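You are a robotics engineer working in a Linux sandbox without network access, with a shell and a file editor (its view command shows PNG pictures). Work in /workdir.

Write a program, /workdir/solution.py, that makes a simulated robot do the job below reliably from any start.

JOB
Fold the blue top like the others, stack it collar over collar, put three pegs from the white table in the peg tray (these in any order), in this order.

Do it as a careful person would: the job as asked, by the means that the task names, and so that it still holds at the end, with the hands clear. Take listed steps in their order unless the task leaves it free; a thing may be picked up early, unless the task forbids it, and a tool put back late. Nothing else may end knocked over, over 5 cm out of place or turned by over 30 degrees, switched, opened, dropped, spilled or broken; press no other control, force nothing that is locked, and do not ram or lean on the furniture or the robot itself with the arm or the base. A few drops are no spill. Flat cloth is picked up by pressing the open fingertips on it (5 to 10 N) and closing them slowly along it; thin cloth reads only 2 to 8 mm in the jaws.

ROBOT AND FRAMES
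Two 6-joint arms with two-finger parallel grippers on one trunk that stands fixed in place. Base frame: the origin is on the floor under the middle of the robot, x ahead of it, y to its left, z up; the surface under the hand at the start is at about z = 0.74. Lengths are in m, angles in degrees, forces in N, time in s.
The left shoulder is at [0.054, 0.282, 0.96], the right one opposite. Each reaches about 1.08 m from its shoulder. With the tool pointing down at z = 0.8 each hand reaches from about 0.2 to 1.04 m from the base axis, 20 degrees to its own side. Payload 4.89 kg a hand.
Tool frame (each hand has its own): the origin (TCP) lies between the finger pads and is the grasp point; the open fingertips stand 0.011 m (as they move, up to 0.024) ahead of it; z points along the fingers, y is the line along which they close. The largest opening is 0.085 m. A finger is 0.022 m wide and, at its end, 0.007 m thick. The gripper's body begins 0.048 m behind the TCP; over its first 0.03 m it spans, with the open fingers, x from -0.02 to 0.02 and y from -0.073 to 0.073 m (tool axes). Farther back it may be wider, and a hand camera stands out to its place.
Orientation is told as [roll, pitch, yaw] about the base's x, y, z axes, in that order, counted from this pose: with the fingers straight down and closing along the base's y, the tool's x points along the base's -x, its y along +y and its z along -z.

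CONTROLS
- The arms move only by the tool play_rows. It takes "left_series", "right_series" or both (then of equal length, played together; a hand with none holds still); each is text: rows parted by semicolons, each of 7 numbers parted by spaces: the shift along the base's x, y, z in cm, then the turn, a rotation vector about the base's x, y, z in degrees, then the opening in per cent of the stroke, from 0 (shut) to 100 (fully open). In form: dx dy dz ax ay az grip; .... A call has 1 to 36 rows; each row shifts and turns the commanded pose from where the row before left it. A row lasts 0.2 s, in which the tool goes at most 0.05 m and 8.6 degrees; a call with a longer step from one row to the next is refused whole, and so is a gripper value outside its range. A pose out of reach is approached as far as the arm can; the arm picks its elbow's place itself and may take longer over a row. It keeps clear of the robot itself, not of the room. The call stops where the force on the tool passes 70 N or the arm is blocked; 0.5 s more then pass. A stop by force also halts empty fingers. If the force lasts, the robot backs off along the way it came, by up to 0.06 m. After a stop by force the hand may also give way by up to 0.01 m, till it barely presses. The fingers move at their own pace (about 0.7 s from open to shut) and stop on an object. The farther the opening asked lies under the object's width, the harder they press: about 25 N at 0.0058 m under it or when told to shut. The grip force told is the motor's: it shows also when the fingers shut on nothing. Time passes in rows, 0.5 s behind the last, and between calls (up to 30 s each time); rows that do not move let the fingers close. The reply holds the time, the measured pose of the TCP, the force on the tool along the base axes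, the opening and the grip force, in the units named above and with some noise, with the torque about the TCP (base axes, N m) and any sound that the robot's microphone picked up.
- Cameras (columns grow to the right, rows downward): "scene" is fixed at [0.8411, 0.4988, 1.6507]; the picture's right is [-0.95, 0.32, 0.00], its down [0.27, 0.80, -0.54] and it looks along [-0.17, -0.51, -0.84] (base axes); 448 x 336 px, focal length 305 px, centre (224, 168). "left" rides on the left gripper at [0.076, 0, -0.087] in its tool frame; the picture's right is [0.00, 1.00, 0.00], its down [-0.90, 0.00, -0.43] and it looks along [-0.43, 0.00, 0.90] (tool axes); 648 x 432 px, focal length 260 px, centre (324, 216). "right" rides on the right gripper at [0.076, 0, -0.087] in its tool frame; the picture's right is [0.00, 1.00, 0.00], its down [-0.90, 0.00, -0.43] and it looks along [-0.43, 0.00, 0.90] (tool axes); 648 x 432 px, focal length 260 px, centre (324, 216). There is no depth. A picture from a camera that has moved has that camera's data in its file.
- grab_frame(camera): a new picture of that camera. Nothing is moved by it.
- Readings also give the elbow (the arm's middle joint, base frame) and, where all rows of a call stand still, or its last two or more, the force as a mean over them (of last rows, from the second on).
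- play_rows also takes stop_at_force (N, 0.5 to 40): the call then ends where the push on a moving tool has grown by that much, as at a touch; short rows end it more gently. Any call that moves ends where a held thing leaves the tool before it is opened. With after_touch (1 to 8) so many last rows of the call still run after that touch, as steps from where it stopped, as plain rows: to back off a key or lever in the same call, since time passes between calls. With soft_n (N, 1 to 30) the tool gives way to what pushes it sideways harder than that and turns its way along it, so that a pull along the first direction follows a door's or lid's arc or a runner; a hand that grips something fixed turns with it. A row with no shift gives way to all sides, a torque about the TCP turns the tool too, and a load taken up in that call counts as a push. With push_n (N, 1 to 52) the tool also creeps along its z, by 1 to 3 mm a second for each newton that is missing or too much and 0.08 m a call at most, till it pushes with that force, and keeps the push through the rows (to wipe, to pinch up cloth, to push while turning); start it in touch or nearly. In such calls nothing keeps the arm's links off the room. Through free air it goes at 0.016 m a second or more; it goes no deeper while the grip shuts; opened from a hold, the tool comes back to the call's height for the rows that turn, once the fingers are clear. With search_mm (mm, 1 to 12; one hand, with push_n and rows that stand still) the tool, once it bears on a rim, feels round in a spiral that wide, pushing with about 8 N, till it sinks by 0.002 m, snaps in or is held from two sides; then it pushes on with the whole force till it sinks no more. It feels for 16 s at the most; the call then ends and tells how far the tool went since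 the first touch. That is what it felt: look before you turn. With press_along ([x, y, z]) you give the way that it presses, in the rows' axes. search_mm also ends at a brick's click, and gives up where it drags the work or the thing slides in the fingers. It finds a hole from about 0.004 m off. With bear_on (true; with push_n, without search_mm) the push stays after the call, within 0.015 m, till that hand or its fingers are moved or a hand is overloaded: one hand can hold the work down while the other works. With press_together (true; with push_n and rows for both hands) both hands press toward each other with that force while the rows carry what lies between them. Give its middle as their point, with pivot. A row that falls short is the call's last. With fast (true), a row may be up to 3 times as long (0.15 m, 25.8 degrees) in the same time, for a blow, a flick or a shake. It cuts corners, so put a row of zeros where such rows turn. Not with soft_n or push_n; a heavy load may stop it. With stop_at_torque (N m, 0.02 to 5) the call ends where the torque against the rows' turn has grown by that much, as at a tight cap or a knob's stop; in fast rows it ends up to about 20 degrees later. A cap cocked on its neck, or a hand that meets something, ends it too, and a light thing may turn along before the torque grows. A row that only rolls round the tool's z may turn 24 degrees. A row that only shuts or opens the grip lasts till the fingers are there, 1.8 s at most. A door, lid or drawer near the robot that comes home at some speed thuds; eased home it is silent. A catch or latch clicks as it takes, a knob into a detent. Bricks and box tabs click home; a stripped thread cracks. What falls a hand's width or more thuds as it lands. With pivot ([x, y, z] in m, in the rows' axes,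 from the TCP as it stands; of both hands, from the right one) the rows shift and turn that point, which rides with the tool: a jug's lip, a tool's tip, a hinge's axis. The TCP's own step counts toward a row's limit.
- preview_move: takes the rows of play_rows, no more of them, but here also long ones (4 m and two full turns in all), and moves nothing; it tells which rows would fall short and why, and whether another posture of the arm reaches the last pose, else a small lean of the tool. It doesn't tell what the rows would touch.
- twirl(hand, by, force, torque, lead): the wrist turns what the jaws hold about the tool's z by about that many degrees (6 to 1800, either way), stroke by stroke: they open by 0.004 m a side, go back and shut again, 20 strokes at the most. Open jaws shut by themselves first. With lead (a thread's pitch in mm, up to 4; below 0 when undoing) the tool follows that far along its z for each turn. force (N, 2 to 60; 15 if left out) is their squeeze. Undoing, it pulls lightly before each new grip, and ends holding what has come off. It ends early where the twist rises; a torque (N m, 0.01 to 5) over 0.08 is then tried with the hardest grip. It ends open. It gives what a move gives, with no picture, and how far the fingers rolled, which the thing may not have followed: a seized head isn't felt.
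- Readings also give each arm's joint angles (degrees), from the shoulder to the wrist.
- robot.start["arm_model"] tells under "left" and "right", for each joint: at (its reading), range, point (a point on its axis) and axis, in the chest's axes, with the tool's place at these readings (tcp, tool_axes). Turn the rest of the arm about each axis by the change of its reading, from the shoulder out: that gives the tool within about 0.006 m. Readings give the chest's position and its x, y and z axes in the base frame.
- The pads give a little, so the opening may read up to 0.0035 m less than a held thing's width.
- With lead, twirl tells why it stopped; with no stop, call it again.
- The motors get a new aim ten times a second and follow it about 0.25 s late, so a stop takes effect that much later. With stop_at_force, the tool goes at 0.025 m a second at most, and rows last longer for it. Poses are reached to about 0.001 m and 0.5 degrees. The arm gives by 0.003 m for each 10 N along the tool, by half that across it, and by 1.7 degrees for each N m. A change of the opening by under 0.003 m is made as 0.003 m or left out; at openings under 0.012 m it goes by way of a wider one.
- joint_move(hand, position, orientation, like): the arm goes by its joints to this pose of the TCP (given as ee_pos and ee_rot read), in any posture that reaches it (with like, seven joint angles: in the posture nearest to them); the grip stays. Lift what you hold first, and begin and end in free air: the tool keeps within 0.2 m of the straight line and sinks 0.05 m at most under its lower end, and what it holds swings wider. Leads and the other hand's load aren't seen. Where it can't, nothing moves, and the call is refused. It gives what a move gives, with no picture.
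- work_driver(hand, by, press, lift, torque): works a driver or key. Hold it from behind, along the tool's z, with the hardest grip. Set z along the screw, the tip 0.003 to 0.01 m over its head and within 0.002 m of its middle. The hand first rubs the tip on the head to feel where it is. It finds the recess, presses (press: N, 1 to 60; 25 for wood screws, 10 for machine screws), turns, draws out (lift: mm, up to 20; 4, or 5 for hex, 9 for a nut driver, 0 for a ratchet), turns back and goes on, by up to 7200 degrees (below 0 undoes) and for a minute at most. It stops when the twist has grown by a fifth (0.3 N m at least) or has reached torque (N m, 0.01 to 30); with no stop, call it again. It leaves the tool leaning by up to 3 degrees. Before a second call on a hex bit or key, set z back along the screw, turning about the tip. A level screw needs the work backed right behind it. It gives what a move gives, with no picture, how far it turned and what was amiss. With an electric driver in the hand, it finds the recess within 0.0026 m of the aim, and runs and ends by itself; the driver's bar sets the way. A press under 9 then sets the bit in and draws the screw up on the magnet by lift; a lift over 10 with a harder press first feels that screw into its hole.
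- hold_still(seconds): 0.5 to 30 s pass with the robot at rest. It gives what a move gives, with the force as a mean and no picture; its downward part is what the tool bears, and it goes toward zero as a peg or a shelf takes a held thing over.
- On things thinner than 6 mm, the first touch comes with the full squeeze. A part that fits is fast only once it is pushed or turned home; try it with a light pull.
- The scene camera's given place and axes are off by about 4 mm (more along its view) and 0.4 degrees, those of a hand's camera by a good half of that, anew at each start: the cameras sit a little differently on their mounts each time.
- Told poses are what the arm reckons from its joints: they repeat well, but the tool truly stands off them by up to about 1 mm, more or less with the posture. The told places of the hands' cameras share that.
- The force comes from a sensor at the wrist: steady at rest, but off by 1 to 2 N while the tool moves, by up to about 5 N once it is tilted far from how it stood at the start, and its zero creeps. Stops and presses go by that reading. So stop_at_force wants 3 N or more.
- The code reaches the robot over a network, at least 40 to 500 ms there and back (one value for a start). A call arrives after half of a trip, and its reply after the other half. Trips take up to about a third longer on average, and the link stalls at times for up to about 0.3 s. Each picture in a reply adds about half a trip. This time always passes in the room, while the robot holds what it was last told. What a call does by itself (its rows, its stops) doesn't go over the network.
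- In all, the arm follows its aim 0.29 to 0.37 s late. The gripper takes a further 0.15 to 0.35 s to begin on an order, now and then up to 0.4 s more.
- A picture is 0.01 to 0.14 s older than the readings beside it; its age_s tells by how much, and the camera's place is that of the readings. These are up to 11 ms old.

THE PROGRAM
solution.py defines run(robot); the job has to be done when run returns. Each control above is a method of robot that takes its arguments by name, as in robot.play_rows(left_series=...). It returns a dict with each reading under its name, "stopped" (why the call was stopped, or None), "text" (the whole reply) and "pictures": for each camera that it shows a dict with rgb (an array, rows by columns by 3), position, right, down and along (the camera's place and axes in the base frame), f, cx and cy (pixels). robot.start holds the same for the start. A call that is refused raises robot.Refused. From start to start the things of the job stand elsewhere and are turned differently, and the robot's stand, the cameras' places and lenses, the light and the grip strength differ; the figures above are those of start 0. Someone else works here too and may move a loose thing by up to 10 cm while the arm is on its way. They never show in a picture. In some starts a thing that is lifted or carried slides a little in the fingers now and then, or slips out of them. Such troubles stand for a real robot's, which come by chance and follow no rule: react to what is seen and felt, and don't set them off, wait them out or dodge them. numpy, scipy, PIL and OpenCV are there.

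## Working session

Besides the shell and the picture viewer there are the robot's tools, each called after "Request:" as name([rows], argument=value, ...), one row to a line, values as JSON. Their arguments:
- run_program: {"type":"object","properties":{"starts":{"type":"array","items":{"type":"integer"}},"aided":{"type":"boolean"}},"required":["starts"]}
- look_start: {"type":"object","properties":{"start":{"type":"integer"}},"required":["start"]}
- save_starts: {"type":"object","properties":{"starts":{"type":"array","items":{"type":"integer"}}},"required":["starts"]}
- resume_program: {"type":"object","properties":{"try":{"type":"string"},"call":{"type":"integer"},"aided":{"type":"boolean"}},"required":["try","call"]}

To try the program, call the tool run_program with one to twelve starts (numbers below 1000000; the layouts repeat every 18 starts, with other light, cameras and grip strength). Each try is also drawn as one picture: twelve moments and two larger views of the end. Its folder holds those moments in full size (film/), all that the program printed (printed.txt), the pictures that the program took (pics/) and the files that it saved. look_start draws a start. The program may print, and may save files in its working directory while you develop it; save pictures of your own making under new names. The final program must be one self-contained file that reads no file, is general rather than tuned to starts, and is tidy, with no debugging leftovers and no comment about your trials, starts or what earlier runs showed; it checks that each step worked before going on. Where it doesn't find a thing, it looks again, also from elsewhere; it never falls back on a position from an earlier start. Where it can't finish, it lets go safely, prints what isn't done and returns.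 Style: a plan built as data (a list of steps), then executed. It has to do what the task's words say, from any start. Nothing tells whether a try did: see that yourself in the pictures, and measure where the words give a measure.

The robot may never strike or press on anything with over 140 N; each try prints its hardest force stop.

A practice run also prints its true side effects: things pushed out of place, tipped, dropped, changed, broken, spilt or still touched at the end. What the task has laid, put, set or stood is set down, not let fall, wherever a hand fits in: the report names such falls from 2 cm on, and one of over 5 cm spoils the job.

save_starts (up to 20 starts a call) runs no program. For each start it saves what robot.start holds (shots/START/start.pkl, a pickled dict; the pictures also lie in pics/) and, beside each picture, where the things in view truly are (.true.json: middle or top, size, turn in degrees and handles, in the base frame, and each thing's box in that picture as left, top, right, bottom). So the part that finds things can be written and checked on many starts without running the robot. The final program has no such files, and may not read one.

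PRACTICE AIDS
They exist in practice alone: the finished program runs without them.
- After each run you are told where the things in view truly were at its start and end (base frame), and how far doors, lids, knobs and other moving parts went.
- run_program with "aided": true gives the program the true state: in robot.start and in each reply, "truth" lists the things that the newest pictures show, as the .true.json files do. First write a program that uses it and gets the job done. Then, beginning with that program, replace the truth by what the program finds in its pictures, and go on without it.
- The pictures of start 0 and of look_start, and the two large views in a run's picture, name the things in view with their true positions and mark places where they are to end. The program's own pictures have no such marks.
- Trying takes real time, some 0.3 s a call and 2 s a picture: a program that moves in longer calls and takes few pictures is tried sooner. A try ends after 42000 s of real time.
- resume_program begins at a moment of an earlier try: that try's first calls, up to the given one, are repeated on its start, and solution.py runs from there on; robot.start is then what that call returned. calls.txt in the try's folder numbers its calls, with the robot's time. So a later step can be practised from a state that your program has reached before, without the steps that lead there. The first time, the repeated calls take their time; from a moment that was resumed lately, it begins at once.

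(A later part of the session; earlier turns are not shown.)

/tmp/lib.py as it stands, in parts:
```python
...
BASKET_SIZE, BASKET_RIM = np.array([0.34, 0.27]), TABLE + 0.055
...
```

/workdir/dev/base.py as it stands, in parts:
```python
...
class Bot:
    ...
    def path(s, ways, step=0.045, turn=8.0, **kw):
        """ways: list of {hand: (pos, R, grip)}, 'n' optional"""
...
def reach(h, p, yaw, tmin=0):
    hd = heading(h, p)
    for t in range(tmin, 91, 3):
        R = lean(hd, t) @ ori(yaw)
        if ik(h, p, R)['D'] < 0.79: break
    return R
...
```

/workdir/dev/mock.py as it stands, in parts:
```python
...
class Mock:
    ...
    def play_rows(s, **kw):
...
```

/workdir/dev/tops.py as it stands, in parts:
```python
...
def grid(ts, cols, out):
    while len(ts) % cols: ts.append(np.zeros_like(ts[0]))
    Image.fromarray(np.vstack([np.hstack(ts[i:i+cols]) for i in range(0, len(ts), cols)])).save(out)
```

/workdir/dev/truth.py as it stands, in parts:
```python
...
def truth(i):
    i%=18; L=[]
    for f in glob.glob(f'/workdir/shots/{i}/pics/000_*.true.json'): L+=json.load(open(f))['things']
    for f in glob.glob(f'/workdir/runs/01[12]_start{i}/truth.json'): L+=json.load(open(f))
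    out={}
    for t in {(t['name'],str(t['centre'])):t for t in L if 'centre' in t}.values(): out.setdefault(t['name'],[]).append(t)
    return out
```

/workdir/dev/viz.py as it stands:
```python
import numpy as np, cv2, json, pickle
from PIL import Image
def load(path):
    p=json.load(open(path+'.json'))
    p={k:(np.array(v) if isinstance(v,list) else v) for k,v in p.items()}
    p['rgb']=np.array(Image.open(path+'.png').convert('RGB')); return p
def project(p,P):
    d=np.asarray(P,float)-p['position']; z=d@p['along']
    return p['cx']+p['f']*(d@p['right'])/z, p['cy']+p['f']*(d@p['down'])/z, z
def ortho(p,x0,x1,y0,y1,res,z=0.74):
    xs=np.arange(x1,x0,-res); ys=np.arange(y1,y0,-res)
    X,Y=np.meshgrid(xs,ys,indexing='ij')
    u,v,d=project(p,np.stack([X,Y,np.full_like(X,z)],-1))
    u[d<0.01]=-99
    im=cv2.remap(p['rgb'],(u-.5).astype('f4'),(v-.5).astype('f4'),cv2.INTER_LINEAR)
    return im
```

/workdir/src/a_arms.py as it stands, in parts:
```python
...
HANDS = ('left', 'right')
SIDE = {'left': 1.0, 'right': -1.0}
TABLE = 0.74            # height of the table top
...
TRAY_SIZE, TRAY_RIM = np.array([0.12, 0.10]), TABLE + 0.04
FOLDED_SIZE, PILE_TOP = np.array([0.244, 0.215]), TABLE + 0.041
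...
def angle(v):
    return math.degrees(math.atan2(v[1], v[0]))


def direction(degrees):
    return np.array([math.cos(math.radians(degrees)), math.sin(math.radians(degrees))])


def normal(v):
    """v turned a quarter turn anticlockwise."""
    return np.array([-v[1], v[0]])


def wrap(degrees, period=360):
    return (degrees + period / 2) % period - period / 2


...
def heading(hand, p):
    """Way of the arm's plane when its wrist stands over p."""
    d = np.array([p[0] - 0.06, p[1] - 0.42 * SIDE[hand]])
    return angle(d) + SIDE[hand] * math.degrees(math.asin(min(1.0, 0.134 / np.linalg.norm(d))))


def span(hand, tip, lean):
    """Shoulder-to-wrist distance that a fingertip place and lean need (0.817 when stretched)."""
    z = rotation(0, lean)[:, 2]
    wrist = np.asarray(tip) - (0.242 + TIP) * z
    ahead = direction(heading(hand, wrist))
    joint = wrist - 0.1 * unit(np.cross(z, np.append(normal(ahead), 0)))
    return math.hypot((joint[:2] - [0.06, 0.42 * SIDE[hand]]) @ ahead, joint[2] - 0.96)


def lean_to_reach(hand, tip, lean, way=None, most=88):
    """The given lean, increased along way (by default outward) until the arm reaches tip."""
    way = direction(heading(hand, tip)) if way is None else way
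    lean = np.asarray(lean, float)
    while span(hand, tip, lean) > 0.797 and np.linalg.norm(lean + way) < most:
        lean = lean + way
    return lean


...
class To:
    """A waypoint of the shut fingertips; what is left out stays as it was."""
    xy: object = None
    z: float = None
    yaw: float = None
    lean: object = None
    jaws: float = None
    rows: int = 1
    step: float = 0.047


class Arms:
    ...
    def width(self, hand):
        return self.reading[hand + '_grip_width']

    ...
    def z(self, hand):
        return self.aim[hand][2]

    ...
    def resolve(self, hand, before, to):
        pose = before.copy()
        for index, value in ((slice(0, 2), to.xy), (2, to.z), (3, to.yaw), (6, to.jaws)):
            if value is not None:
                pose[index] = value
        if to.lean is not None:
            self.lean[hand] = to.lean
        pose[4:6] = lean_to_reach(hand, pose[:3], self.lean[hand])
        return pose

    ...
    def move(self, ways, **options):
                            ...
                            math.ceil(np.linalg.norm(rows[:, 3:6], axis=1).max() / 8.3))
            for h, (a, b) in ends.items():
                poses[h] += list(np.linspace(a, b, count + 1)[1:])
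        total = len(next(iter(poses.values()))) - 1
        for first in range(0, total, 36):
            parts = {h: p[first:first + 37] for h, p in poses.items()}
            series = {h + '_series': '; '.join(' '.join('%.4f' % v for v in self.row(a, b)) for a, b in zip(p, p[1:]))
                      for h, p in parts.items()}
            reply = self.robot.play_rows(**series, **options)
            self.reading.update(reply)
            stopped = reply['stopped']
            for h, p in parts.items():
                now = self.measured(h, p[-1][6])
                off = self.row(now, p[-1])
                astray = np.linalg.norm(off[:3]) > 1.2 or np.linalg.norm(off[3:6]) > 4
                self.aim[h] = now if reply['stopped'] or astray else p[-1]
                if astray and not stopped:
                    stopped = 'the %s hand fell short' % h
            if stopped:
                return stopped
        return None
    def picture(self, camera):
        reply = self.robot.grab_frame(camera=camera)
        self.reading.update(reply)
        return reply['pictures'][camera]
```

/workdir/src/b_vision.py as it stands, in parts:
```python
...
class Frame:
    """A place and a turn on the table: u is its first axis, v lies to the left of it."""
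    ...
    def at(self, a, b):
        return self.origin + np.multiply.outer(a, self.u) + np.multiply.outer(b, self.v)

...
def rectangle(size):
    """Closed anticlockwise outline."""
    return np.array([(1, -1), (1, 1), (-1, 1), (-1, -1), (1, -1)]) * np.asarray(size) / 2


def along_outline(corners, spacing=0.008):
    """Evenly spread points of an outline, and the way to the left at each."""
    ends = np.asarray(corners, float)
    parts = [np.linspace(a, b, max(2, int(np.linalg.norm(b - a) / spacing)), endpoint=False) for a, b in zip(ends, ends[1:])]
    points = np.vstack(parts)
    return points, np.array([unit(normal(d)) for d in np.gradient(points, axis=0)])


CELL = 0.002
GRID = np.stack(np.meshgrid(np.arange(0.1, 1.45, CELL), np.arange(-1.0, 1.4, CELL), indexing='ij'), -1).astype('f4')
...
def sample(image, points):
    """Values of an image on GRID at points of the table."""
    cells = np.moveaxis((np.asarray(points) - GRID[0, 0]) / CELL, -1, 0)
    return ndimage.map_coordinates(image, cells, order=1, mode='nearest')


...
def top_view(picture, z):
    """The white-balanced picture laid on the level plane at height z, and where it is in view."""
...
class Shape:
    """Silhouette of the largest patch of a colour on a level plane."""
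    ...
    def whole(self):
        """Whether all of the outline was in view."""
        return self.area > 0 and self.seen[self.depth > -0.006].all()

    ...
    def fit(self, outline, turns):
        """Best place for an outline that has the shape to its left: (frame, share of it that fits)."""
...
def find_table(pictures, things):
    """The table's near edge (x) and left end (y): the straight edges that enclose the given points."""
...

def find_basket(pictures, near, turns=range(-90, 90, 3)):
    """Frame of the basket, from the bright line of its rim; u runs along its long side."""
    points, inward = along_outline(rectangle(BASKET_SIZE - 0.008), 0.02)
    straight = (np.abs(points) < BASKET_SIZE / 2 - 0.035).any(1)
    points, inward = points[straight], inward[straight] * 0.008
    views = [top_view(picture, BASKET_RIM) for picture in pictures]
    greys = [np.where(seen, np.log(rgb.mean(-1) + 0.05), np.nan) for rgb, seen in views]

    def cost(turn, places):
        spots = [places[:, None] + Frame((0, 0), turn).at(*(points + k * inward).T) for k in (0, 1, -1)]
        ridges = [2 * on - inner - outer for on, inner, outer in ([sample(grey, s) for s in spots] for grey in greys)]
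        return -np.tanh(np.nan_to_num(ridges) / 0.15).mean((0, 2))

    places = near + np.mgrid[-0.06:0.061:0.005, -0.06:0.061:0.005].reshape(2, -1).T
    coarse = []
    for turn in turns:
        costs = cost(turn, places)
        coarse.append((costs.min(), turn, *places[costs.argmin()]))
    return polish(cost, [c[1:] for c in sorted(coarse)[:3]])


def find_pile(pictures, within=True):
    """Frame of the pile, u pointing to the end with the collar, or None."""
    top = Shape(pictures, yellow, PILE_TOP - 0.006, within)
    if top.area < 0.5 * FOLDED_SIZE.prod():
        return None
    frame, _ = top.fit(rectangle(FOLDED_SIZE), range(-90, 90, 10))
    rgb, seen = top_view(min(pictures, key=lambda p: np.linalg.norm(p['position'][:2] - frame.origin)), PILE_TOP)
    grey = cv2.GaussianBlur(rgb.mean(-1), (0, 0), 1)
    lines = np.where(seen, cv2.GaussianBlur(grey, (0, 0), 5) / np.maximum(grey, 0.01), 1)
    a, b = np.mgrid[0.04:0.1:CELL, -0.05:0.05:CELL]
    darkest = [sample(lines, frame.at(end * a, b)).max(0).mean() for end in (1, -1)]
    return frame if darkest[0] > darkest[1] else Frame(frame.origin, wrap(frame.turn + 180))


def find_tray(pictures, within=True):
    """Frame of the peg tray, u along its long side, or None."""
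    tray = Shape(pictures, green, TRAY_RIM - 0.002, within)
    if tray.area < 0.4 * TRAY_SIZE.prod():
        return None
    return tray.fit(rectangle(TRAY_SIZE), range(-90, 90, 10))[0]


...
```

View /tmp/s.png

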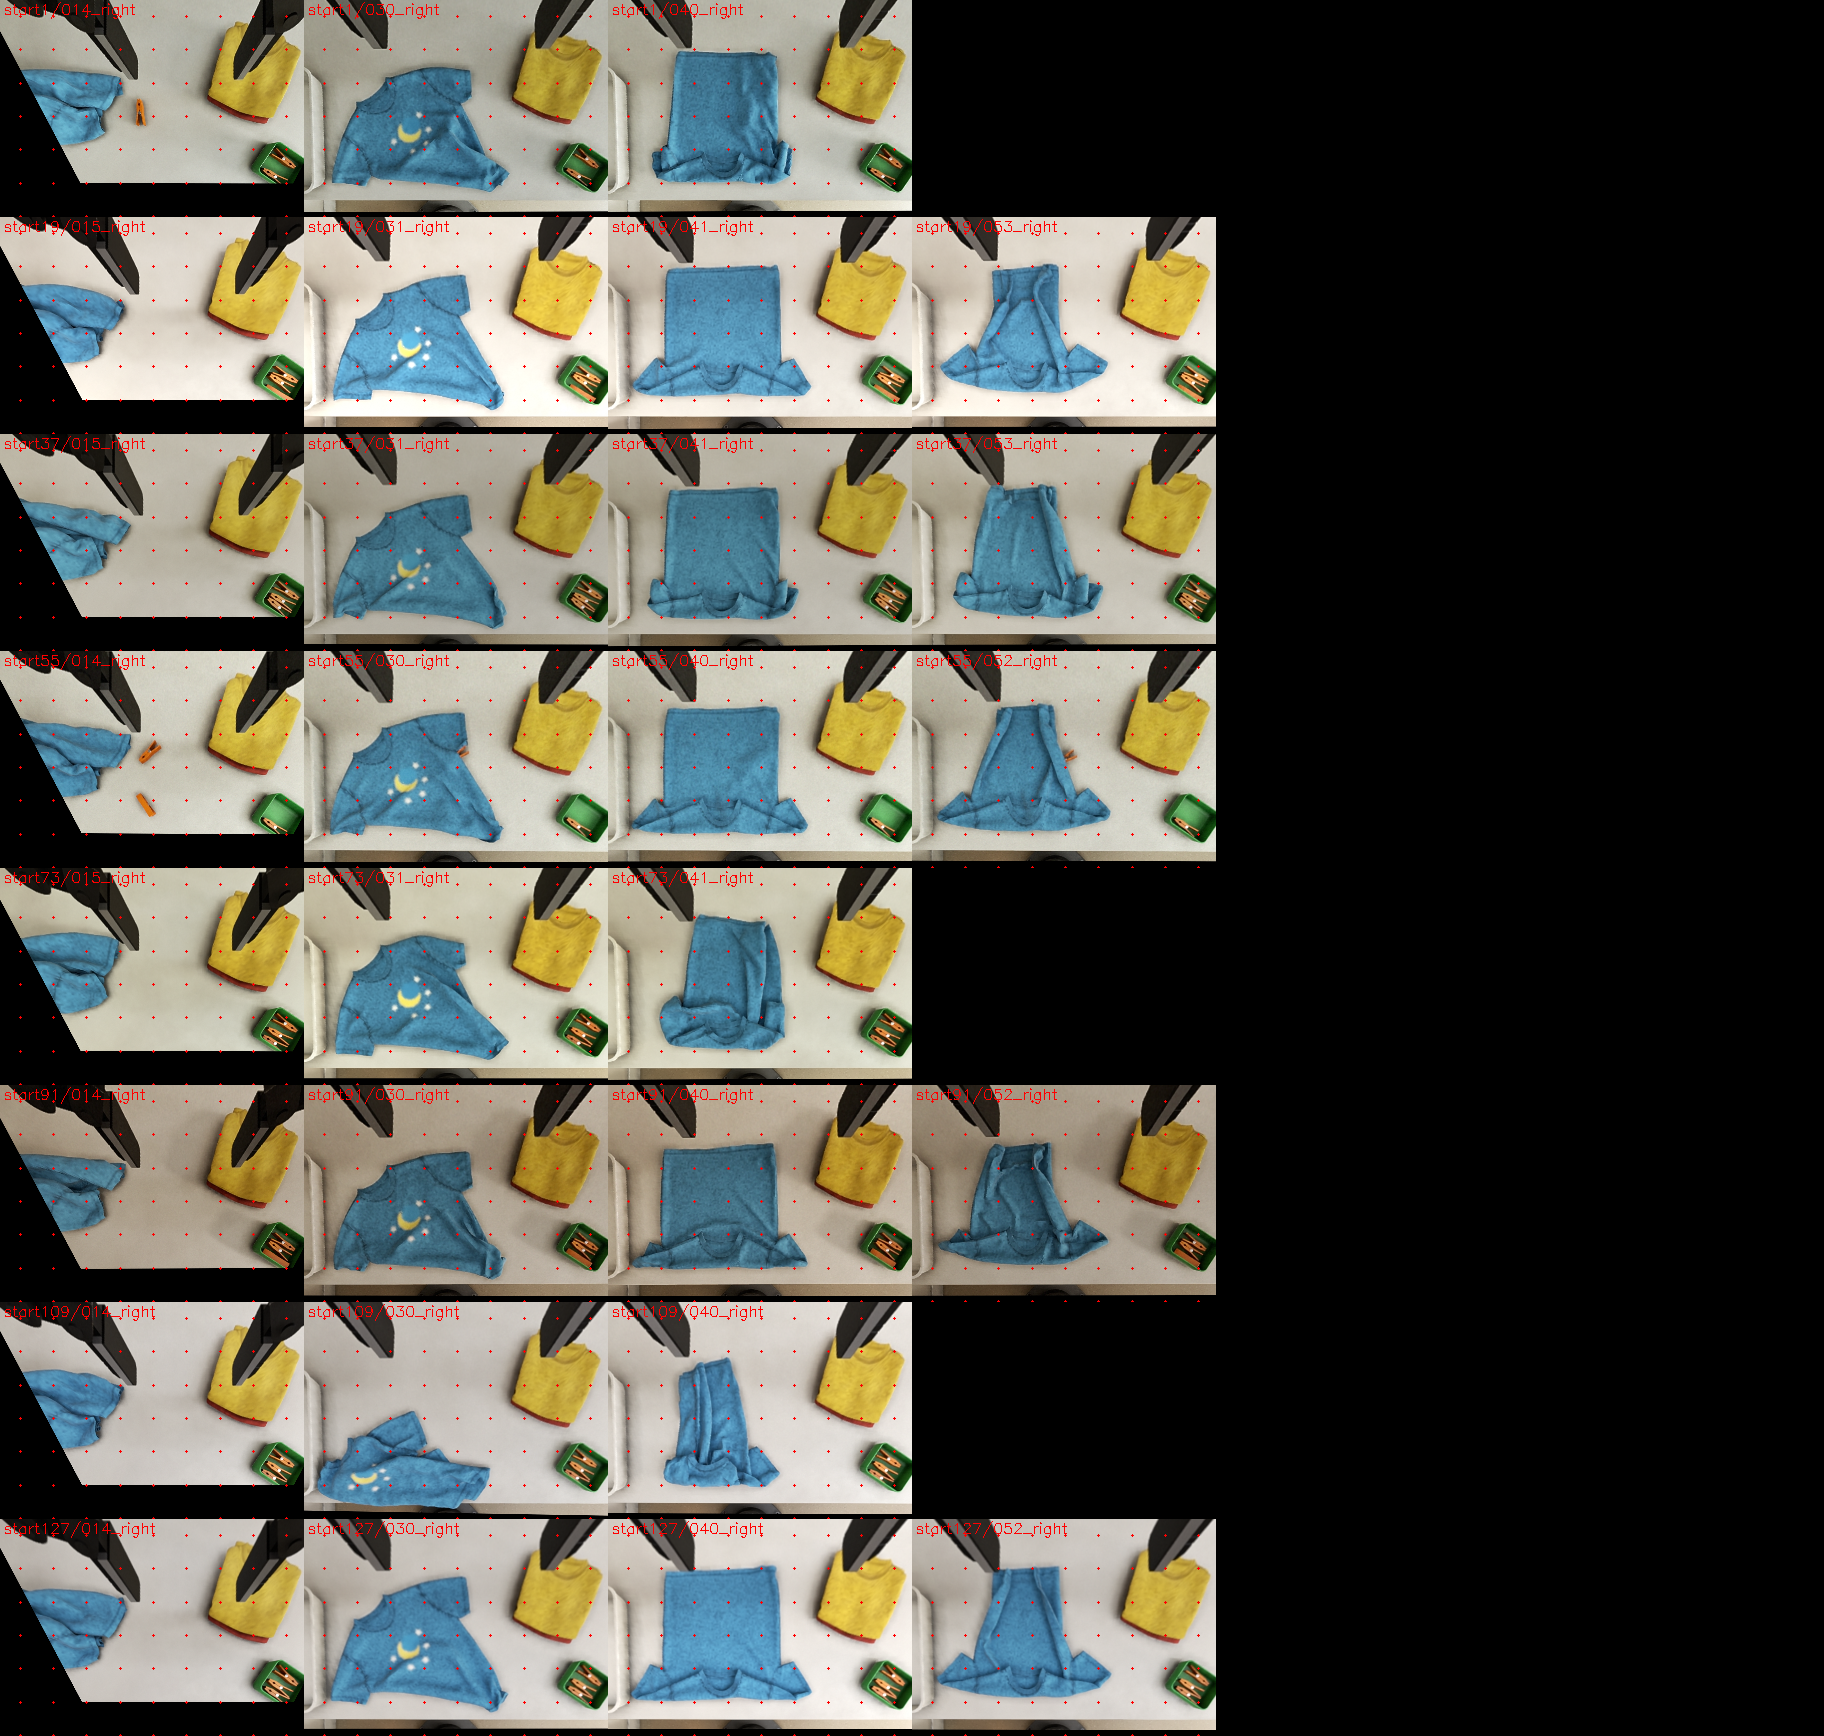

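```bash
cd /workdir; ls src; wc -l src/*; sed -n 1,25p src/a_arms.py; grep -n "pinched" runs/010_start37/log.txt | cut -c1-220; grep -n "pinched" runs/010_start127/log.txt | cut -c1-220; sed -n 28,36p runs/010_start37/calls.txt | cut -c1-700
```

```text
a_arms.py
b_vision.py
  188 src/a_arms.py
  272 src/b_vision.py
  460 total
import math
from dataclasses import dataclass

import cv2
import numpy as np
from scipy import ndimage
from scipy.optimize import minimize
from scipy.spatial.transform import Rotation

HANDS = ('left', 'right')
SIDE = {'left': 1.0, 'right': -1.0}
TABLE = 0.74            # height of the table top
TABLE_SIZE = np.array([0.72, 1.5])
BASKET_SIZE, BASKET_RIM = np.array([0.34, 0.27]), TABLE + 0.055
TRAY_SIZE, TRAY_RIM = np.array([0.12, 0.10]), TABLE + 0.04
FOLDED_SIZE, PILE_TOP = np.array([0.244, 0.215]), TABLE + 0.041
STROKE = 0.085          # largest opening of the jaws
TIP = 0.024             # shut fingertips ahead of the TCP
DOWN = np.diag([-1.0, 1.0, -1.0])
X, Y = np.array([1.0, 0.0]), np.array([0.0, 1.0])


def unit(v):
    v = np.asarray(v, float)
    return v / np.linalg.norm(v)
25:pinched   t=87.3 wall=2486 | r [0.698, 0.049, 0.754, 25.458, 0.0, 0.0] F[-0.2, 0.5, 0.4] w0.0032 None
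30:pinched   t=111.8 wall=3561 | l [0.579, 0.211, 0.754, 61.805, 0.0, 0.0] F[-0.1, -0.5, -0.8] w0.0029 None
36:pinched   t=133.2 wall=4754 | l [0.704, 0.045, 0.754, 58.095, 0.0, 0.0] F[-0.6, -0.1, -0.7] w0.0023 None
43:pinched   t=164.3 wall=6056 | l [0.679, -0.022, 0.754, 32.93, 0.0, 0.0] F[-0.3, -0.5, -0.6] w0.0023 | r [0.474, -0.038, 0.754, -39.779, 0.0, 0.0] F[0.8, 0.8, 0.6] w0.0036 None
50:pinched   t=183.9 wall=6429 | l [0.918, 0.076, 0.754, -100.324, 4.861, -1.169] F[-0.8, -0.2, -0.5] w0.0020 None
54:pinched   t=209.5 wall=7206 | l [0.448, 0.101, 0.754, -96.66, 0.0, 0.0] F[-0.3, 0.1, -0.2] w0.0032 None
61:pinched   t=223.3 wall=7490 | l [0.436, 0.138, 0.754, -94.866, 0.0, 0.0] F[-0.6, -0.3, 0.1] w0.0020 | r [0.523, -0.156, 0.754, 85.134, 0.0, 0.0] F[0.2, 0.7, -0.2] w0.0029 None
70:pinched   t=237.5 wall=7787 | l [0.918, 0.102, 0.754, -97.019, 2.936, -0.619] F[-0.5, -0.2, -0.2] w0.0020 | r [0.789, -0.144, 0.754, 82.981, 0.0, 0.0] F[0.1, 0.8, 0.0] w0.0016 None
77:pinched   t=253.1 wall=8184 | l [0.74, -0.174, 0.754, 0.0, -0.0, 0.0] F[-0.3, -0.4, -0.3] w0.0023 | r [0.588, -0.168, 0.758, 0.0, 20.0, -0.0] F[0.8, -0.1, 0.2] w0.0020 None
83:pinched   t=275.9 wall=8722 | r [0.55, 0.145, 0.754, 85.684, 0.0, 0.0] F[0.4, 0.5, 0.3] w0.0040 None
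25:pinched   t=78.2 wall=2036 | r [0.694, 0.029, 0.754, 20.796, 0.0, 0.0] F[-0.2, 0.4, -0.5] w0.0025 None
30:pinched   t=97.8 wall=2881 | l [0.566, 0.295, 0.754, 49.236, 0.0, 0.0] F[0.1, 0.4, -0.8] w0.0036 None
36:pinched   t=118.1 wall=3782 | l [0.769, -0.035, 0.754, 43.899, 0.0, 0.0] F[-0.2, 0.2, -0.3] w0.0025 None
43:pinched   t=148.7 wall=5058 | l [0.72, -0.086, 0.754, 35.177, 0.0, 0.0] F[0.7, 0.4, -0.3] w0.0025 | r [0.47, -0.04, 0.754, -38.682, 0.0, 0.0] F[-0.3, 0.8, -0.2] w0.0021 None
57:pinched   t=187.7 wall=6136 | l [0.404, 0.182, 0.754, -87.403, 0.0, 0.0] F[0.7, 0.1, -0.6] w0.0036 | r [0.518, -0.116, 0.754, 92.597, 0.0, 0.0] F[0.5, 0.7, -0.1] w0.0015 None
66:pinched   t=208.9 wall=6704 | l [0.894, 0.162, 0.754, -89.487, 0.0, 0.0] F[0.3, 0.5, -0.4] w0.0021 | r [0.824, -0.134, 0.754, 90.513, 0.0, 0.0] F[0.1, 0.0, -0.4] w0.0025 None
73:pinched   t=232.1 wall=7411 | l [0.753, -0.148, 0.754, 0.0, -0.0, 0.0] F[1.1, 0.6, -0.7] w0.0029 | r [0.601, -0.134, 0.758, 0.0, 20.0, -0.0] F[-0.7, 0.7, 0.4] w0.0032 None
78:pinched   t=248.9 wall=7962 | l [0.752, 0.093, 0.754, 0.0, -0.0, 0.0] F[0.2, 0.6, 0.8] w0.0108 | r [0.6, 0.093, 0.758, 0.0, 20.0, -0.0] F[0.9, 1.0, 1.0] w0.0076 None
86:pinched   t=280.1 wall=8861 | r [0.649, -0.129, 0.754, -12.724, 0.0, 0.0] F[-0.1, 0.4, -0.1] w0.0072 None
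28 87.3 s play_rows
29 95.4 s play_rows
30 96.4 s play_rows
31 96.5 s grab_frame
32 102.5 s play_rows
33 111.8 s play_rows
34 118.4 s play_rows
35 123.3 s play_rows
36 123.4 s grab_frame
```

```bash
cd /workdir; python3 - <<'E'
s=open('src/a_arms.py').read()
s=s.replace('''def lean_to_reach(hand, tip, lean, way=None, most=88):
    """The given lean, increased along way (by default outward) until the arm reaches tip."""
    way = direction(heading(hand, tip)) if way is None else way
    lean = np.asarray(lean, float)
    while span(hand, tip, lean) > 0.797 and np.linalg.norm(lean + way) < most:
        lean = lean + way
    return lean
''','''def most_lean(z):
    """Largest lean that keeps the camera and the wrist off the table with the fingertips at height z."""
    return np.interp(z - TABLE, [0.0, 0.02, 0.15], [36, 42, 70])


def lean_to_reach(hand, tip, lean=(0, 0), way=None):
    """The given lean, increased along way (by default outward) until the arm reaches tip."""
    way = direction(heading(hand, tip)) if way is None else way
    lean = np.asarray(lean, float)
    while span(hand, tip, lean) > EASY_SPAN and np.linalg.norm(lean + way) <= most_lean(tip[2]):
        lean = lean + way
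    return lean


def reaches(hand, xy, z):
    return span(hand, [*xy, z], direction(heading(hand, xy)) * most_lean(z)) < FULL_SPAN


def pulled_in(hand, xy, z, way):
    """xy, moved along way as far as it takes to bring it within reach."""
    return next((xy + way * s for s in np.arange(0, 0.4, 0.005) if reaches(hand, xy + way * s, z)), xy)


def distance(hand, points):
    """Level distance from the arm's first axis."""
    return np.linalg.norm(np.asarray(points) - [0.06, 0.42 * SIDE[hand]], axis=-1)


def flat_grip(hand, xy, z, across, lean):
    """Line of the jaws (as near to across as reach allows) and a lean that keeps both fingertips level."""
    options = []
    for turn in range(-90, 91, 10):
        line = direction(angle(across) + turn)
        way = normal(line) * np.sign(normal(line) @ direction(heading(hand, xy)))
        tilt = lean_to_reach(hand, [*xy, z], way * (way @ lean), way)
        short = max(0.0, span(hand, [*xy, z], tilt) - EASY_SPAN)
        options.append((3000 * short + abs(turn) + np.linalg.norm(tilt - lean), line, tilt))
    return min(options, key=lambda option: option[0])[1:]
''')
s=s.replace('''DOWN = np.diag''','''EASY_SPAN, FULL_SPAN = 0.8, 0.811   # shoulder to wrist; the stretched arm makes 0.817
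DOWN = np.diag''')
s=s.replace('''    """Shoulder-to-wrist distance that a fingertip place and lean need (0.817 when stretched)."""''','''    """Shoulder-to-wrist distance that a fingertip place and lean need."""''')
s=s.replace('''    lean: object = None
    jaws: float = None
''','''    lean: object = None     # the arm leans farther outward where reach calls for it
    jaws: float = None
''')
s=s.replace('''        pose[4:6] = lean_to_reach(hand, pose[:3], self.lean[hand])
''','''        pose[4:6] = self.lean[hand] if to.rigid else lean_to_reach(hand, pose[:3], self.lean[hand])
''')
s=s.replace('''    step: float = 0.047
''','''    step: float = 0.047
    rigid: bool = False     # no lean is added
''')
s=s.replace('''        return reply['pictures'][camera]''','''        return dict(reply['pictures'][camera], jaws_open=self.width(camera) > 0.075)''')
s=s.replace('''            reply = self.robot.play_rows(**series, **options)
''','''            try:
                reply = self.robot.play_rows(**series, **options)
            except self.robot.Refused as refusal:
                return str(refusal)
''')
open('src/a_arms.py','w').write(s)

s=open('src/b_vision.py').read()
old=s[s.index("    frame, _ = top.fit(rectangle(FOLDED_SIZE), range(-90, 90, 10))"):s.index("def find_tray")]
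new='''    frame, _ = top.fit(rectangle(FOLDED_SIZE), range(-90, 90, 10))
    rgb, seen = top_view(min(pictures, key=lambda p: np.linalg.norm(p['position'][:2] - frame.origin)), PILE_TOP)
    grey = cv2.GaussianBlur(rgb.mean(-1), (0, 0), 1)
    seams = np.where(seen & (top.depth > 0.018), cv2.GaussianBlur(grey, (0, 0), 4) / np.maximum(grey, 0.01), 1)
    a, b = np.mgrid[0.03:0.1:CELL, -0.04:0.04:CELL]
    turn = max(frame.turn + np.arange(4) * 90, key=lambda t: sample(seams, Frame(frame.origin, t).at(a, b)).max(0).mean())
    return top.fit(rectangle(FOLDED_SIZE), [wrap(turn)])[0]


'''
s=s.replace(old,new)
open('src/b_vision.py','w').write(s)
E
cat > src/c_layout.py <<'E'


# ---------------------------------------------------------------- the top's pattern and the room it needs

# Half of the flat top's outline: distance below the tips of the collar, distance from the middle.
NECK, SHOULDER, CUFF_TOP, CUFF_LOW = (0.0, 0.056), (0.049, 0.153), (0.13, 0.272), (0.212, 0.2)
ARMPIT, HEM = (0.199, 0.173), (0.478, 0.17)
HALF = np.array([(HEM[0], 0.0), HEM, ARMPIT, CUFF_LOW, CUFF_TOP, (0.082, 0.215), SHOULDER, (0.016, 0.072), NECK, (0.014, 0.0)])


def half(side, points=HALF):
    """Those points on the given side of the pattern, ordered anticlockwise."""
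    return (np.asarray(points) * [1, side])[::int(side)]


WHOLE = np.vstack([half(1), half(-1)[1:]])
FLANK = np.vstack([[(0.36, HEM[1])], HALF[2:]])
SKIRT = np.array([(0.3, -HEM[1]), (HEM[0], -HEM[1]), HEM, (0.3, HEM[1])])


def cells_of(corners):
    """Cells of GRID inside a polygon."""
    pixels = np.round((np.asarray(corners) - GRID[0, 0]) / CELL)[:, ::-1].astype('i4')
    return cv2.fillPoly(np.zeros(GRID.shape[:2], 'u1'), [pixels], 1) > 0


def footprint(frame, size):
    return cells_of(frame.at(*rectangle(size).T))


def swept(*polygons):
    """Cells of GRID that a thing covers on its straight way between these places."""
    return cells_of(cv2.convexHull(np.vstack(polygons).astype('f4'))[:, 0])


def clearance(taken):
    """Distance of each cell of GRID from the taken ones."""
    return cv2.distanceTransform((~taken).astype('u1'), cv2.DIST_L2, 5) * CELL


def nearest_cell(allowed, point):
    cells = GRID[allowed].astype(float)
    return cells[np.linalg.norm(cells - point, axis=1).argmin()] if len(cells) else None


def folding_place(edge, pile, taken):
    """Frame for the flat top, collar towards the robot: left of the pile, clear of what is taken, in reach of both hands."""
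    free = clearance(taken)
    outline = along_outline(WHOLE, 0.03)[0]
    necks = np.mgrid[0.3:0.8:0.01, pile.origin[1] + 0.25:0.8:0.01].reshape(2, -1).T
    options = []
    for turn in range(-20, 21, 5):
        def spots(points):
            return necks[:, None] + Frame((0, 0), turn).at(*np.asarray(points).T)

        far = np.max([distance(h, spots(half(SIDE[h], [(0.458, 0.148), (0.42, 0.05), (0.14, -0.04)]))).max(1) for h in HANDS], axis=0)
        cramped = np.maximum(0, 0.29 - spots([(0, -0.148), (0, 0.148)])[..., 0].min(1))
        cramped += np.maximum(0, 0.3 - distance('left', spots([(0.04, 0.08)]))[:, 0])
        overhang = np.maximum(0, edge + 0.025 - spots([(0.02, -0.08), (0.02, 0.08), (0.1, -0.272), (0.1, 0.272)])[..., 0].min(1))
        crowded = np.maximum(0, 0.03 - sample(free, spots(outline)).min(1))
        cost = (np.maximum(far, 0.9) + 4 * np.maximum(0, far - 1.05) + 2 * overhang + 10 * (cramped + crowded)
                + 0.001 * abs(turn) + 0.02 * np.linalg.norm(necks - [edge + 0.06, pile.origin[1]], axis=1))
        options.append((cost.min(), Frame(necks[cost.argmin()], turn)))
    return min(options, key=lambda option: option[0])[1]


def spreading_place(edge, taken):
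    """Frame, square to the table, of the line on which the held edge of the top is laid while it is spread."""
    x = max(edge + 0.03, 0.35)
    things = GRID[taken & (GRID[..., 0] < x + 0.42)]
    return Frame((x, np.max(things[:, 1] + np.where(things[:, 0] < x + 0.12, 0.28, 0.21), initial=0.0)), 0)
E
cat src/a_arms.py src/b_vision.py src/c_layout.py > /tmp/lib.py; cat > /tmp/t2.py <<'E'
import sys,glob,json,time; sys.path[:0]=['/workdir/dev','/tmp']
from viz import load; from truth import EDGE, truth
from lib import *
for i in range(18):
    d=glob.glob(f'/workdir/runs/01[12]_start{i}')[0]; th=truth(i)
    P=[load(f'{d}/pics/{n}') for n in ('002_left','003_right','011_right','015_right')]; t0=time.time()
    heap=Shape(P,blue,0.78).points.mean(0); pile=find_pile(P); tray=find_tray(P)
    e,yl=find_table(P,[heap,pile.origin,tray.origin]); b=find_basket(P[:1]+[load(f'{d}/pics/010_left')],heap)
    def err(f,name,off=0,per=180):
        t=min([t for t in th.get(name,[dict(centre=[0,0,1],yaw=0)]) if name[0]!='f' or t['centre'][2]>0.76],key=lambda t:np.linalg.norm(f.origin-t['centre'][:2])); return '%s %3.0f' % (((f.origin-t['centre'][:2])*1000).round().astype(int), wrap(f.turn-t['yaw']-off,per))
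    tk=footprint(pile,FOLDED_SIZE+0.015); W=folding_place(e,pile,tk); tk2=tk|footprint(tray,TRAY_SIZE); W2=folding_place(e,pile,tk2); Q=spreading_place(e,tk2)
    print(i,'e %.3f yl %.3f'%(e,yl),'basket',err(b,'wash basket'),'pile',err(pile,'folded pyjama top',90,360),'W',W.origin.round(2),W.turn,W2.origin.round(2),W2.turn,'Q',Q.origin.round(2),'R %.3f %.3f'%(distance('right',W.at(.458,-.148)),distance('right',W.at(.45,-.05))),'%.1fs'%(time.time()-t0))
E
python3 /tmp/t2.py
```

```text
0 e 0.604 yl 0.686 basket [-46 -23]  89 pile [ 876 -519]  -1 W [0.61 0.  ] 0 [0.61 0.13] -10 Q [0.63 0.1 ] R 1.044 1.066 4.3s
1 e 0.348 yl 0.738 basket [-1 -2]  -0 pile [ 0 -2]   4 W [ 0.38 -0.03] 0 [ 0.38 -0.03] 0 Q [0.38 0.  ] R 0.814 0.841 4.2s
2 e 0.196 yl 1.090 basket [ -2 -10]   0 pile [-8 -4]   2 W [0.33 0.46] -15 [0.33 0.46] -15 Q [0.35 0.41] R 0.913 0.993 3.4s
3 e 0.248 yl 0.938 basket [ 0 -2]  -0 pile [-1 -2]  -1 W [0.31 0.18] 0 [0.31 0.18] 0 Q [0.35 0.16] R 0.840 0.890 3.4s
4 e 0.302 yl 1.138 basket [591 779]  10 pile [1 0]   0 W [0.31 0.39] -5 [0.31 0.39] -5 Q [0.35 0.35] R 0.930 0.999 3.5s
5 e 0.548 yl 0.840 basket [-3 -1]   0 pile [-3 -8]   5 W [0.55 0.12] 0 [0.55 0.12] 0 Q [0.58 0.12] R 1.025 1.059 3.5s
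6 e 0.196 yl 1.090 basket [-7 -5]   0 pile [-4 -2]   4 W [0.33 0.46] -15 [0.33 0.46] -15 Q [0.35 0.42] R 0.915 0.995 2.9s
7 e 0.198 yl 1.086 basket [-2 -4]   0 pile [-3  4]  -6 W [0.35 0.37] -20 [0.35 0.37] -20 Q [0.35 0.34] R 0.835 0.915 3.1s
8 e 0.298 yl 0.988 basket [-4 -3]  -0 pile [-2 -3]   2 W [0.31 0.24] -5 [0.31 0.24] -5 Q [0.35 0.19] R 0.839 0.898 3.2s
9 e 0.350 yl 1.040 basket [703 562]   1 pile [-3  0]  -1 W [0.38 0.35] -20 [0.38 0.35] -20 Q [0.38 0.31] R 0.847 0.924 3.5s
10 e 0.250 yl 1.090 basket [-9 -4]   0 pile [-2  2]   1 W [0.33 0.48] -15 [0.33 0.48] -15 Q [0.35 0.41] R 0.928 1.009 3.6s
11 e 0.596 yl 0.788 basket [-4 -3]   0 pile [-5 -5]   7 W [0.6  0.09] -5 [0.6  0.09] -5 Q [0.63 0.07] R 1.034 1.068 3.4s
12 e 0.348 yl 1.044 basket [604 734] -22 pile [-2 -6]   6 W [0.36 0.3 ] -5 [0.38 0.37] -15 Q [0.38 0.31] R 0.913 0.974 3.1s
13 e 0.354 yl 1.144 basket [-5 -5]   1 pile [ 3 -1]   4 W [0.38 0.43] -15 [0.38 0.43] -15 Q [0.38 0.36] R 0.931 1.007 3.4s
14 e 0.656 yl 0.836 basket [950 385] -16 pile [ 1 -4]   6 W [0.58 0.1 ] 0 [0.58 0.1 ] 0 Q [0.69 0.1 ] R 1.046 1.077 3.3s
15 e 0.304 yl 1.194 basket [516 867]   8 pile [-1 -1]   3 W [0.32 0.43] -10 [0.32 0.43] -10 Q [0.35 0.36] R 0.929 1.005 2.9s
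16 e 0.406 yl 0.900 basket [-2  1]   1 pile [ 0 -1]   1 W [0.42 0.11] -5 [0.42 0.11] -5 Q [0.44 0.09] R 0.875 0.919 3.3s
17 e 0.546 yl 0.840 basket [-4  0]   0 pile [-3 -2]   3 W [0.56 0.16] -5 [0.56 0.16] -5 Q [0.58 0.14] R 1.023 1.065 3.2s
```

```bash
cd /workdir; cat > /tmp/t3.py <<'E'
import sys,glob,json,time; sys.path[:0]=['/workdir/dev','/tmp']
from viz import load, ortho; from truth import EDGE, truth; from tops import grid
from lib import *
ts=[]
def show(p,f,size,z,r):
    c=f.origin; im=ortho(p,c[0]-r,c[0]+r-1e-6,c[1]-r,c[1]+r-1e-6,r/190,z)[:380,:380].copy()
    for q in f.at(*along_outline(rectangle(size),0.02)[0].T): cv2.circle(im,(int((c[1]+r-q[1])/r*190),int((c[0]+r-q[0])/r*190)),1,(255,0,0),-1)
    ts.append(im)
for i,n in ((0,'010_left'),(0,'014_left'),(1,'014_left'),(2,'002_left'),(10,'002_left')):
    d=glob.glob(f'/workdir/runs/01[12]_start{i}')[0]; t=truth(i)['wash basket'][0]; show(load(f'{d}/pics/{n}'),Frame(t['centre'][:2],t['yaw']),BASKET_SIZE,0.795,0.25)
for i,n in ((6,'003_right'),(7,'003_right'),(2,'015_right'),(12,'003_right'),(3,'003_right')):
    d=glob.glob(f'/workdir/runs/01[12]_start{i}')[0]; t=max(truth(i)['folded pyjama top'],key=lambda t:t['centre'][2]); show(load(f'{d}/pics/{n}'),Frame(t['centre'][:2],t['yaw']+90),FOLDED_SIZE,0.772,0.18)
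grid(ts,5,'/tmp/s.png')
E
python3 /tmp/t3.py
```

```text
(no output)
```

View /tmp/s.png

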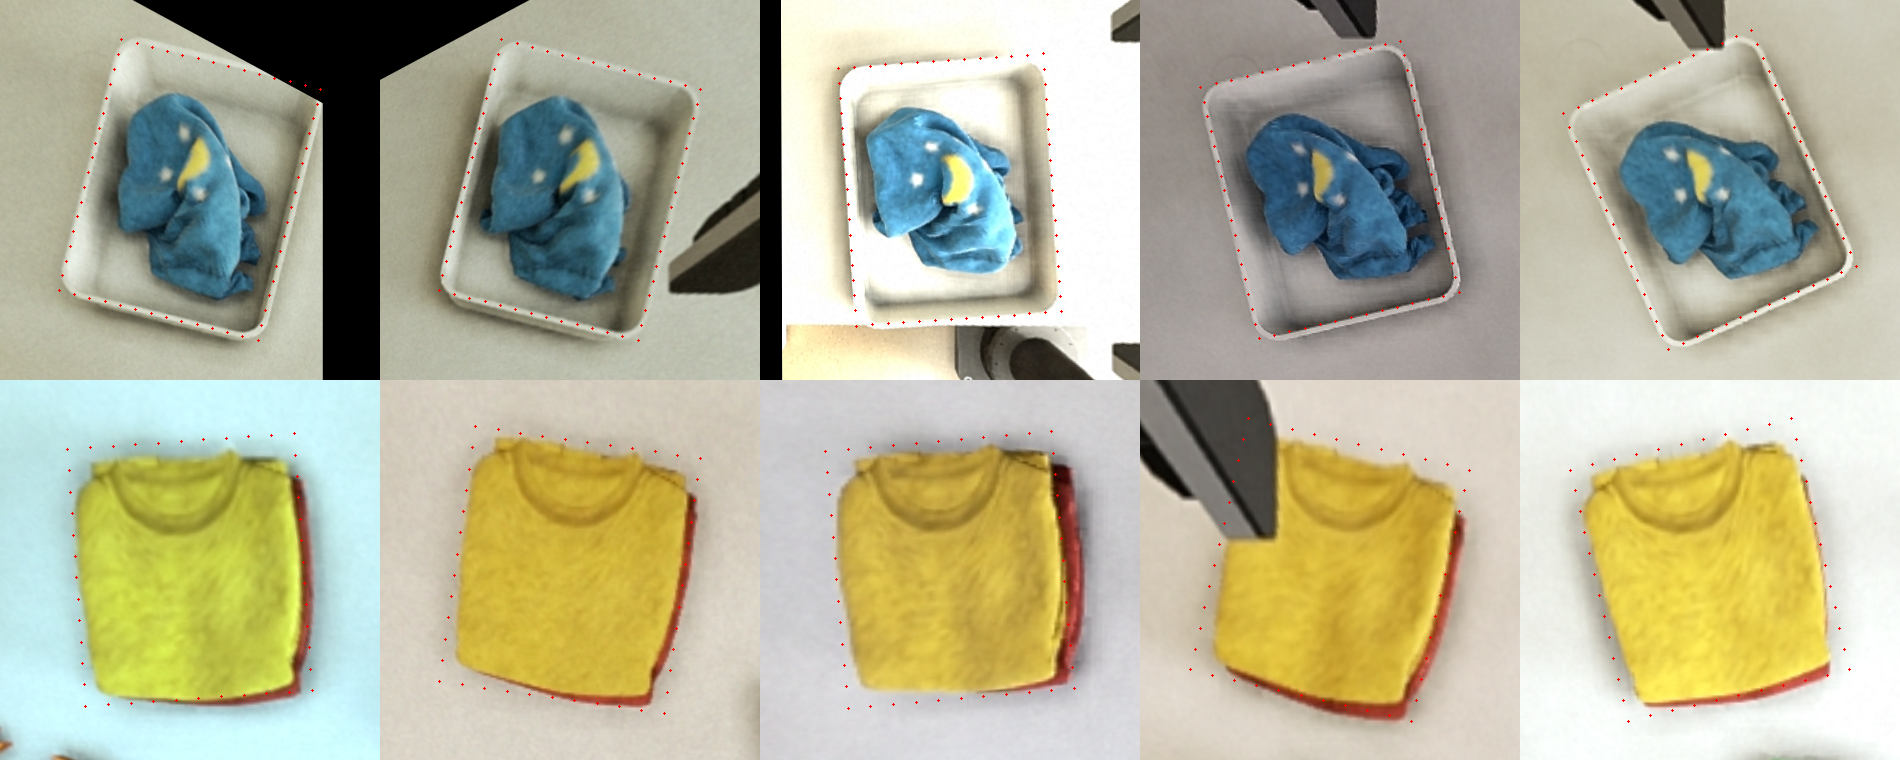

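```bash
cd /workdir; python3 - <<'E'
s=open('src/b_vision.py').read()
s=s.replace("""    frame, _ = top.fit(rectangle(FOLDED_SIZE), range(-90, 90, 10))""","""    outline = rectangle(FOLDED_SIZE - 0.016)
    frame, _ = top.fit(outline, range(-90, 90, 10))""").replace("""top.fit(rectangle(FOLDED_SIZE), [wrap(turn)])[0]""","""top.fit(outline, [wrap(turn)])[0]""")
s=s.replace("""        ridges = [2 * on - inner - outer for on, inner, outer in ([sample(grey, s) for s in spots] for grey in greys)]
        return -np.tanh(np.nan_to_num(ridges) / 0.15).mean((0, 2))
""","""        steps = [on - beside for on, *sides in ([sample(grey, s) for s in spots] for grey in greys) for beside in sides]
        return -np.tanh(np.nan_to_num(steps) / 0.05).mean((0, 2))
""").replace("rectangle(BASKET_SIZE - 0.008), 0.02)","rectangle(BASKET_SIZE - 0.007), 0.02)").replace("inward[straight] * 0.008","inward[straight] * 0.007").replace("np.mgrid[-0.06:0.061:0.005, -0.06:0.061:0.005]","np.mgrid[-0.048:0.05:0.004, -0.048:0.05:0.004]").replace("turns=range(-90, 90, 3)","turns=range(-90, 90, 2)")
open('src/b_vision.py','w').write(s)
E
cat src/a_arms.py src/b_vision.py src/c_layout.py > /tmp/lib.py; cat > /tmp/t2.py <<'E'
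import sys,glob,json,time; sys.path[:0]=['/workdir/dev','/tmp']
from viz import load; from truth import EDGE, truth
from lib import *
BK={4:([.589,.788],10),9:([.712,.566],1),12:([.615,.741],-22),14:([.98,.383],-16),15:([.522,.877],8)}
for i in range(18):
    d=glob.glob(f'/workdir/runs/01[12]_start{i}')[0]; th=truth(i)
    if i in BK: th['wash basket']=[dict(centre=BK[i][0],yaw=BK[i][1])]
    def err(f,name,off=0,per=180):
        if f is None: return '-'
        t=min([t for t in th.get(name,[dict(centre=[0,0,1],yaw=0)]) if name[0]!='f' or t['centre'][2]>0.76],key=lambda t:np.linalg.norm(f.origin-t['centre'][:2])); return '%s%3.0f' % (((f.origin-t['centre'][:2])*1000).round().astype(int), wrap(f.turn-t['yaw']-off,per))
    o=[]
    for n in ('002_left','010_left','014_left'):
        P=[load(f'{d}/pics/{n}')]; h=Shape(P,blue,0.78)
        o.append(err(find_basket(P,h.points.mean(0)),'wash basket') if h.whole() and h.area>0.015 else '-')
    q=[]
    for n in ('003_right','015_right'):
        P=[load(f'{d}/pics/{n}')]; q.append(err(find_pile(P),'folded pyjama top',90,360) if Shape(P,yellow,0.775).whole() else '-')
    print(i,o,q)
E
python3 /tmp/t2.py
```

```text
0 ['[-4 -8] -1', '[-6 -4] -0', '[0 2] -0'] ['-', '-']
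1 ['[-4 -1] -0', '[-1 -2]  0', '[-4 -3] -0'] ['-', '-']
2 ['[-3 -8]  0', '[  1 -11]  0', '-'] ['[-3 -7] -1', '[-1 -6] -1']
3 ['[ 4 -4] -0', '[1 3] -0', '[-4 -5]  0'] ['[-5 -1] -1', '[-4 -5] -2']
4 ['[ 1 -8]  0', '[-4 -8]  1', '-'] ['-', '-']
5 ['[-4  1] -0', '[-2 -3]  0', '[-2  0] -0'] ['[-11  -2] -1', '[-12  -4] -2']
6 ['[-7 -3] -1', '[ -1 -15] -2', '-'] ['[-8 -2] -2', '[-2 -9] -2']
7 ['[-4 -4]  0', '[-1 -8]  1', '-'] ['[ 0 -1] -2', '[0 0] -2']
8 ['[-5 -2] -0', '[-2 -5]  0', '-'] ['[-5 -5] -2', '-']
9 ['-', '-', '-'] ['[-5 -4] -0', '[ 2 -4] -2']
10 ['[-3 -3]  0', '[-2 -3]  0', '-'] ['[-4  1] -2', '[-2 -4] -2']
11 ['[-4 -5]  0', '[-3  0]  0', '[-6 -1] -0'] ['[-15  -1]  1', '[-12  -1] -0']
12 ['-', '[-11  -9]  0', '-'] ['-', '-']
13 ['-', '-', '-'] ['-', '-']
14 ['[-7 -8]  0', '[-1 -9]  1', '[-7  1]  1'] ['[-5 -7] -1', '[-4 -1] -2']
15 ['[-6 -3]  0', '[-8 -9]  0', '-'] ['-', '-']
16 ['[-3  3]  0', '[-4 -2]  1', '[-5 -7]  1'] ['[-4 -3] -1', '[-2 -5] -1']
17 ['-', '-', '-'] ['[-14   0] -0', '[-8 -4] -1']
```

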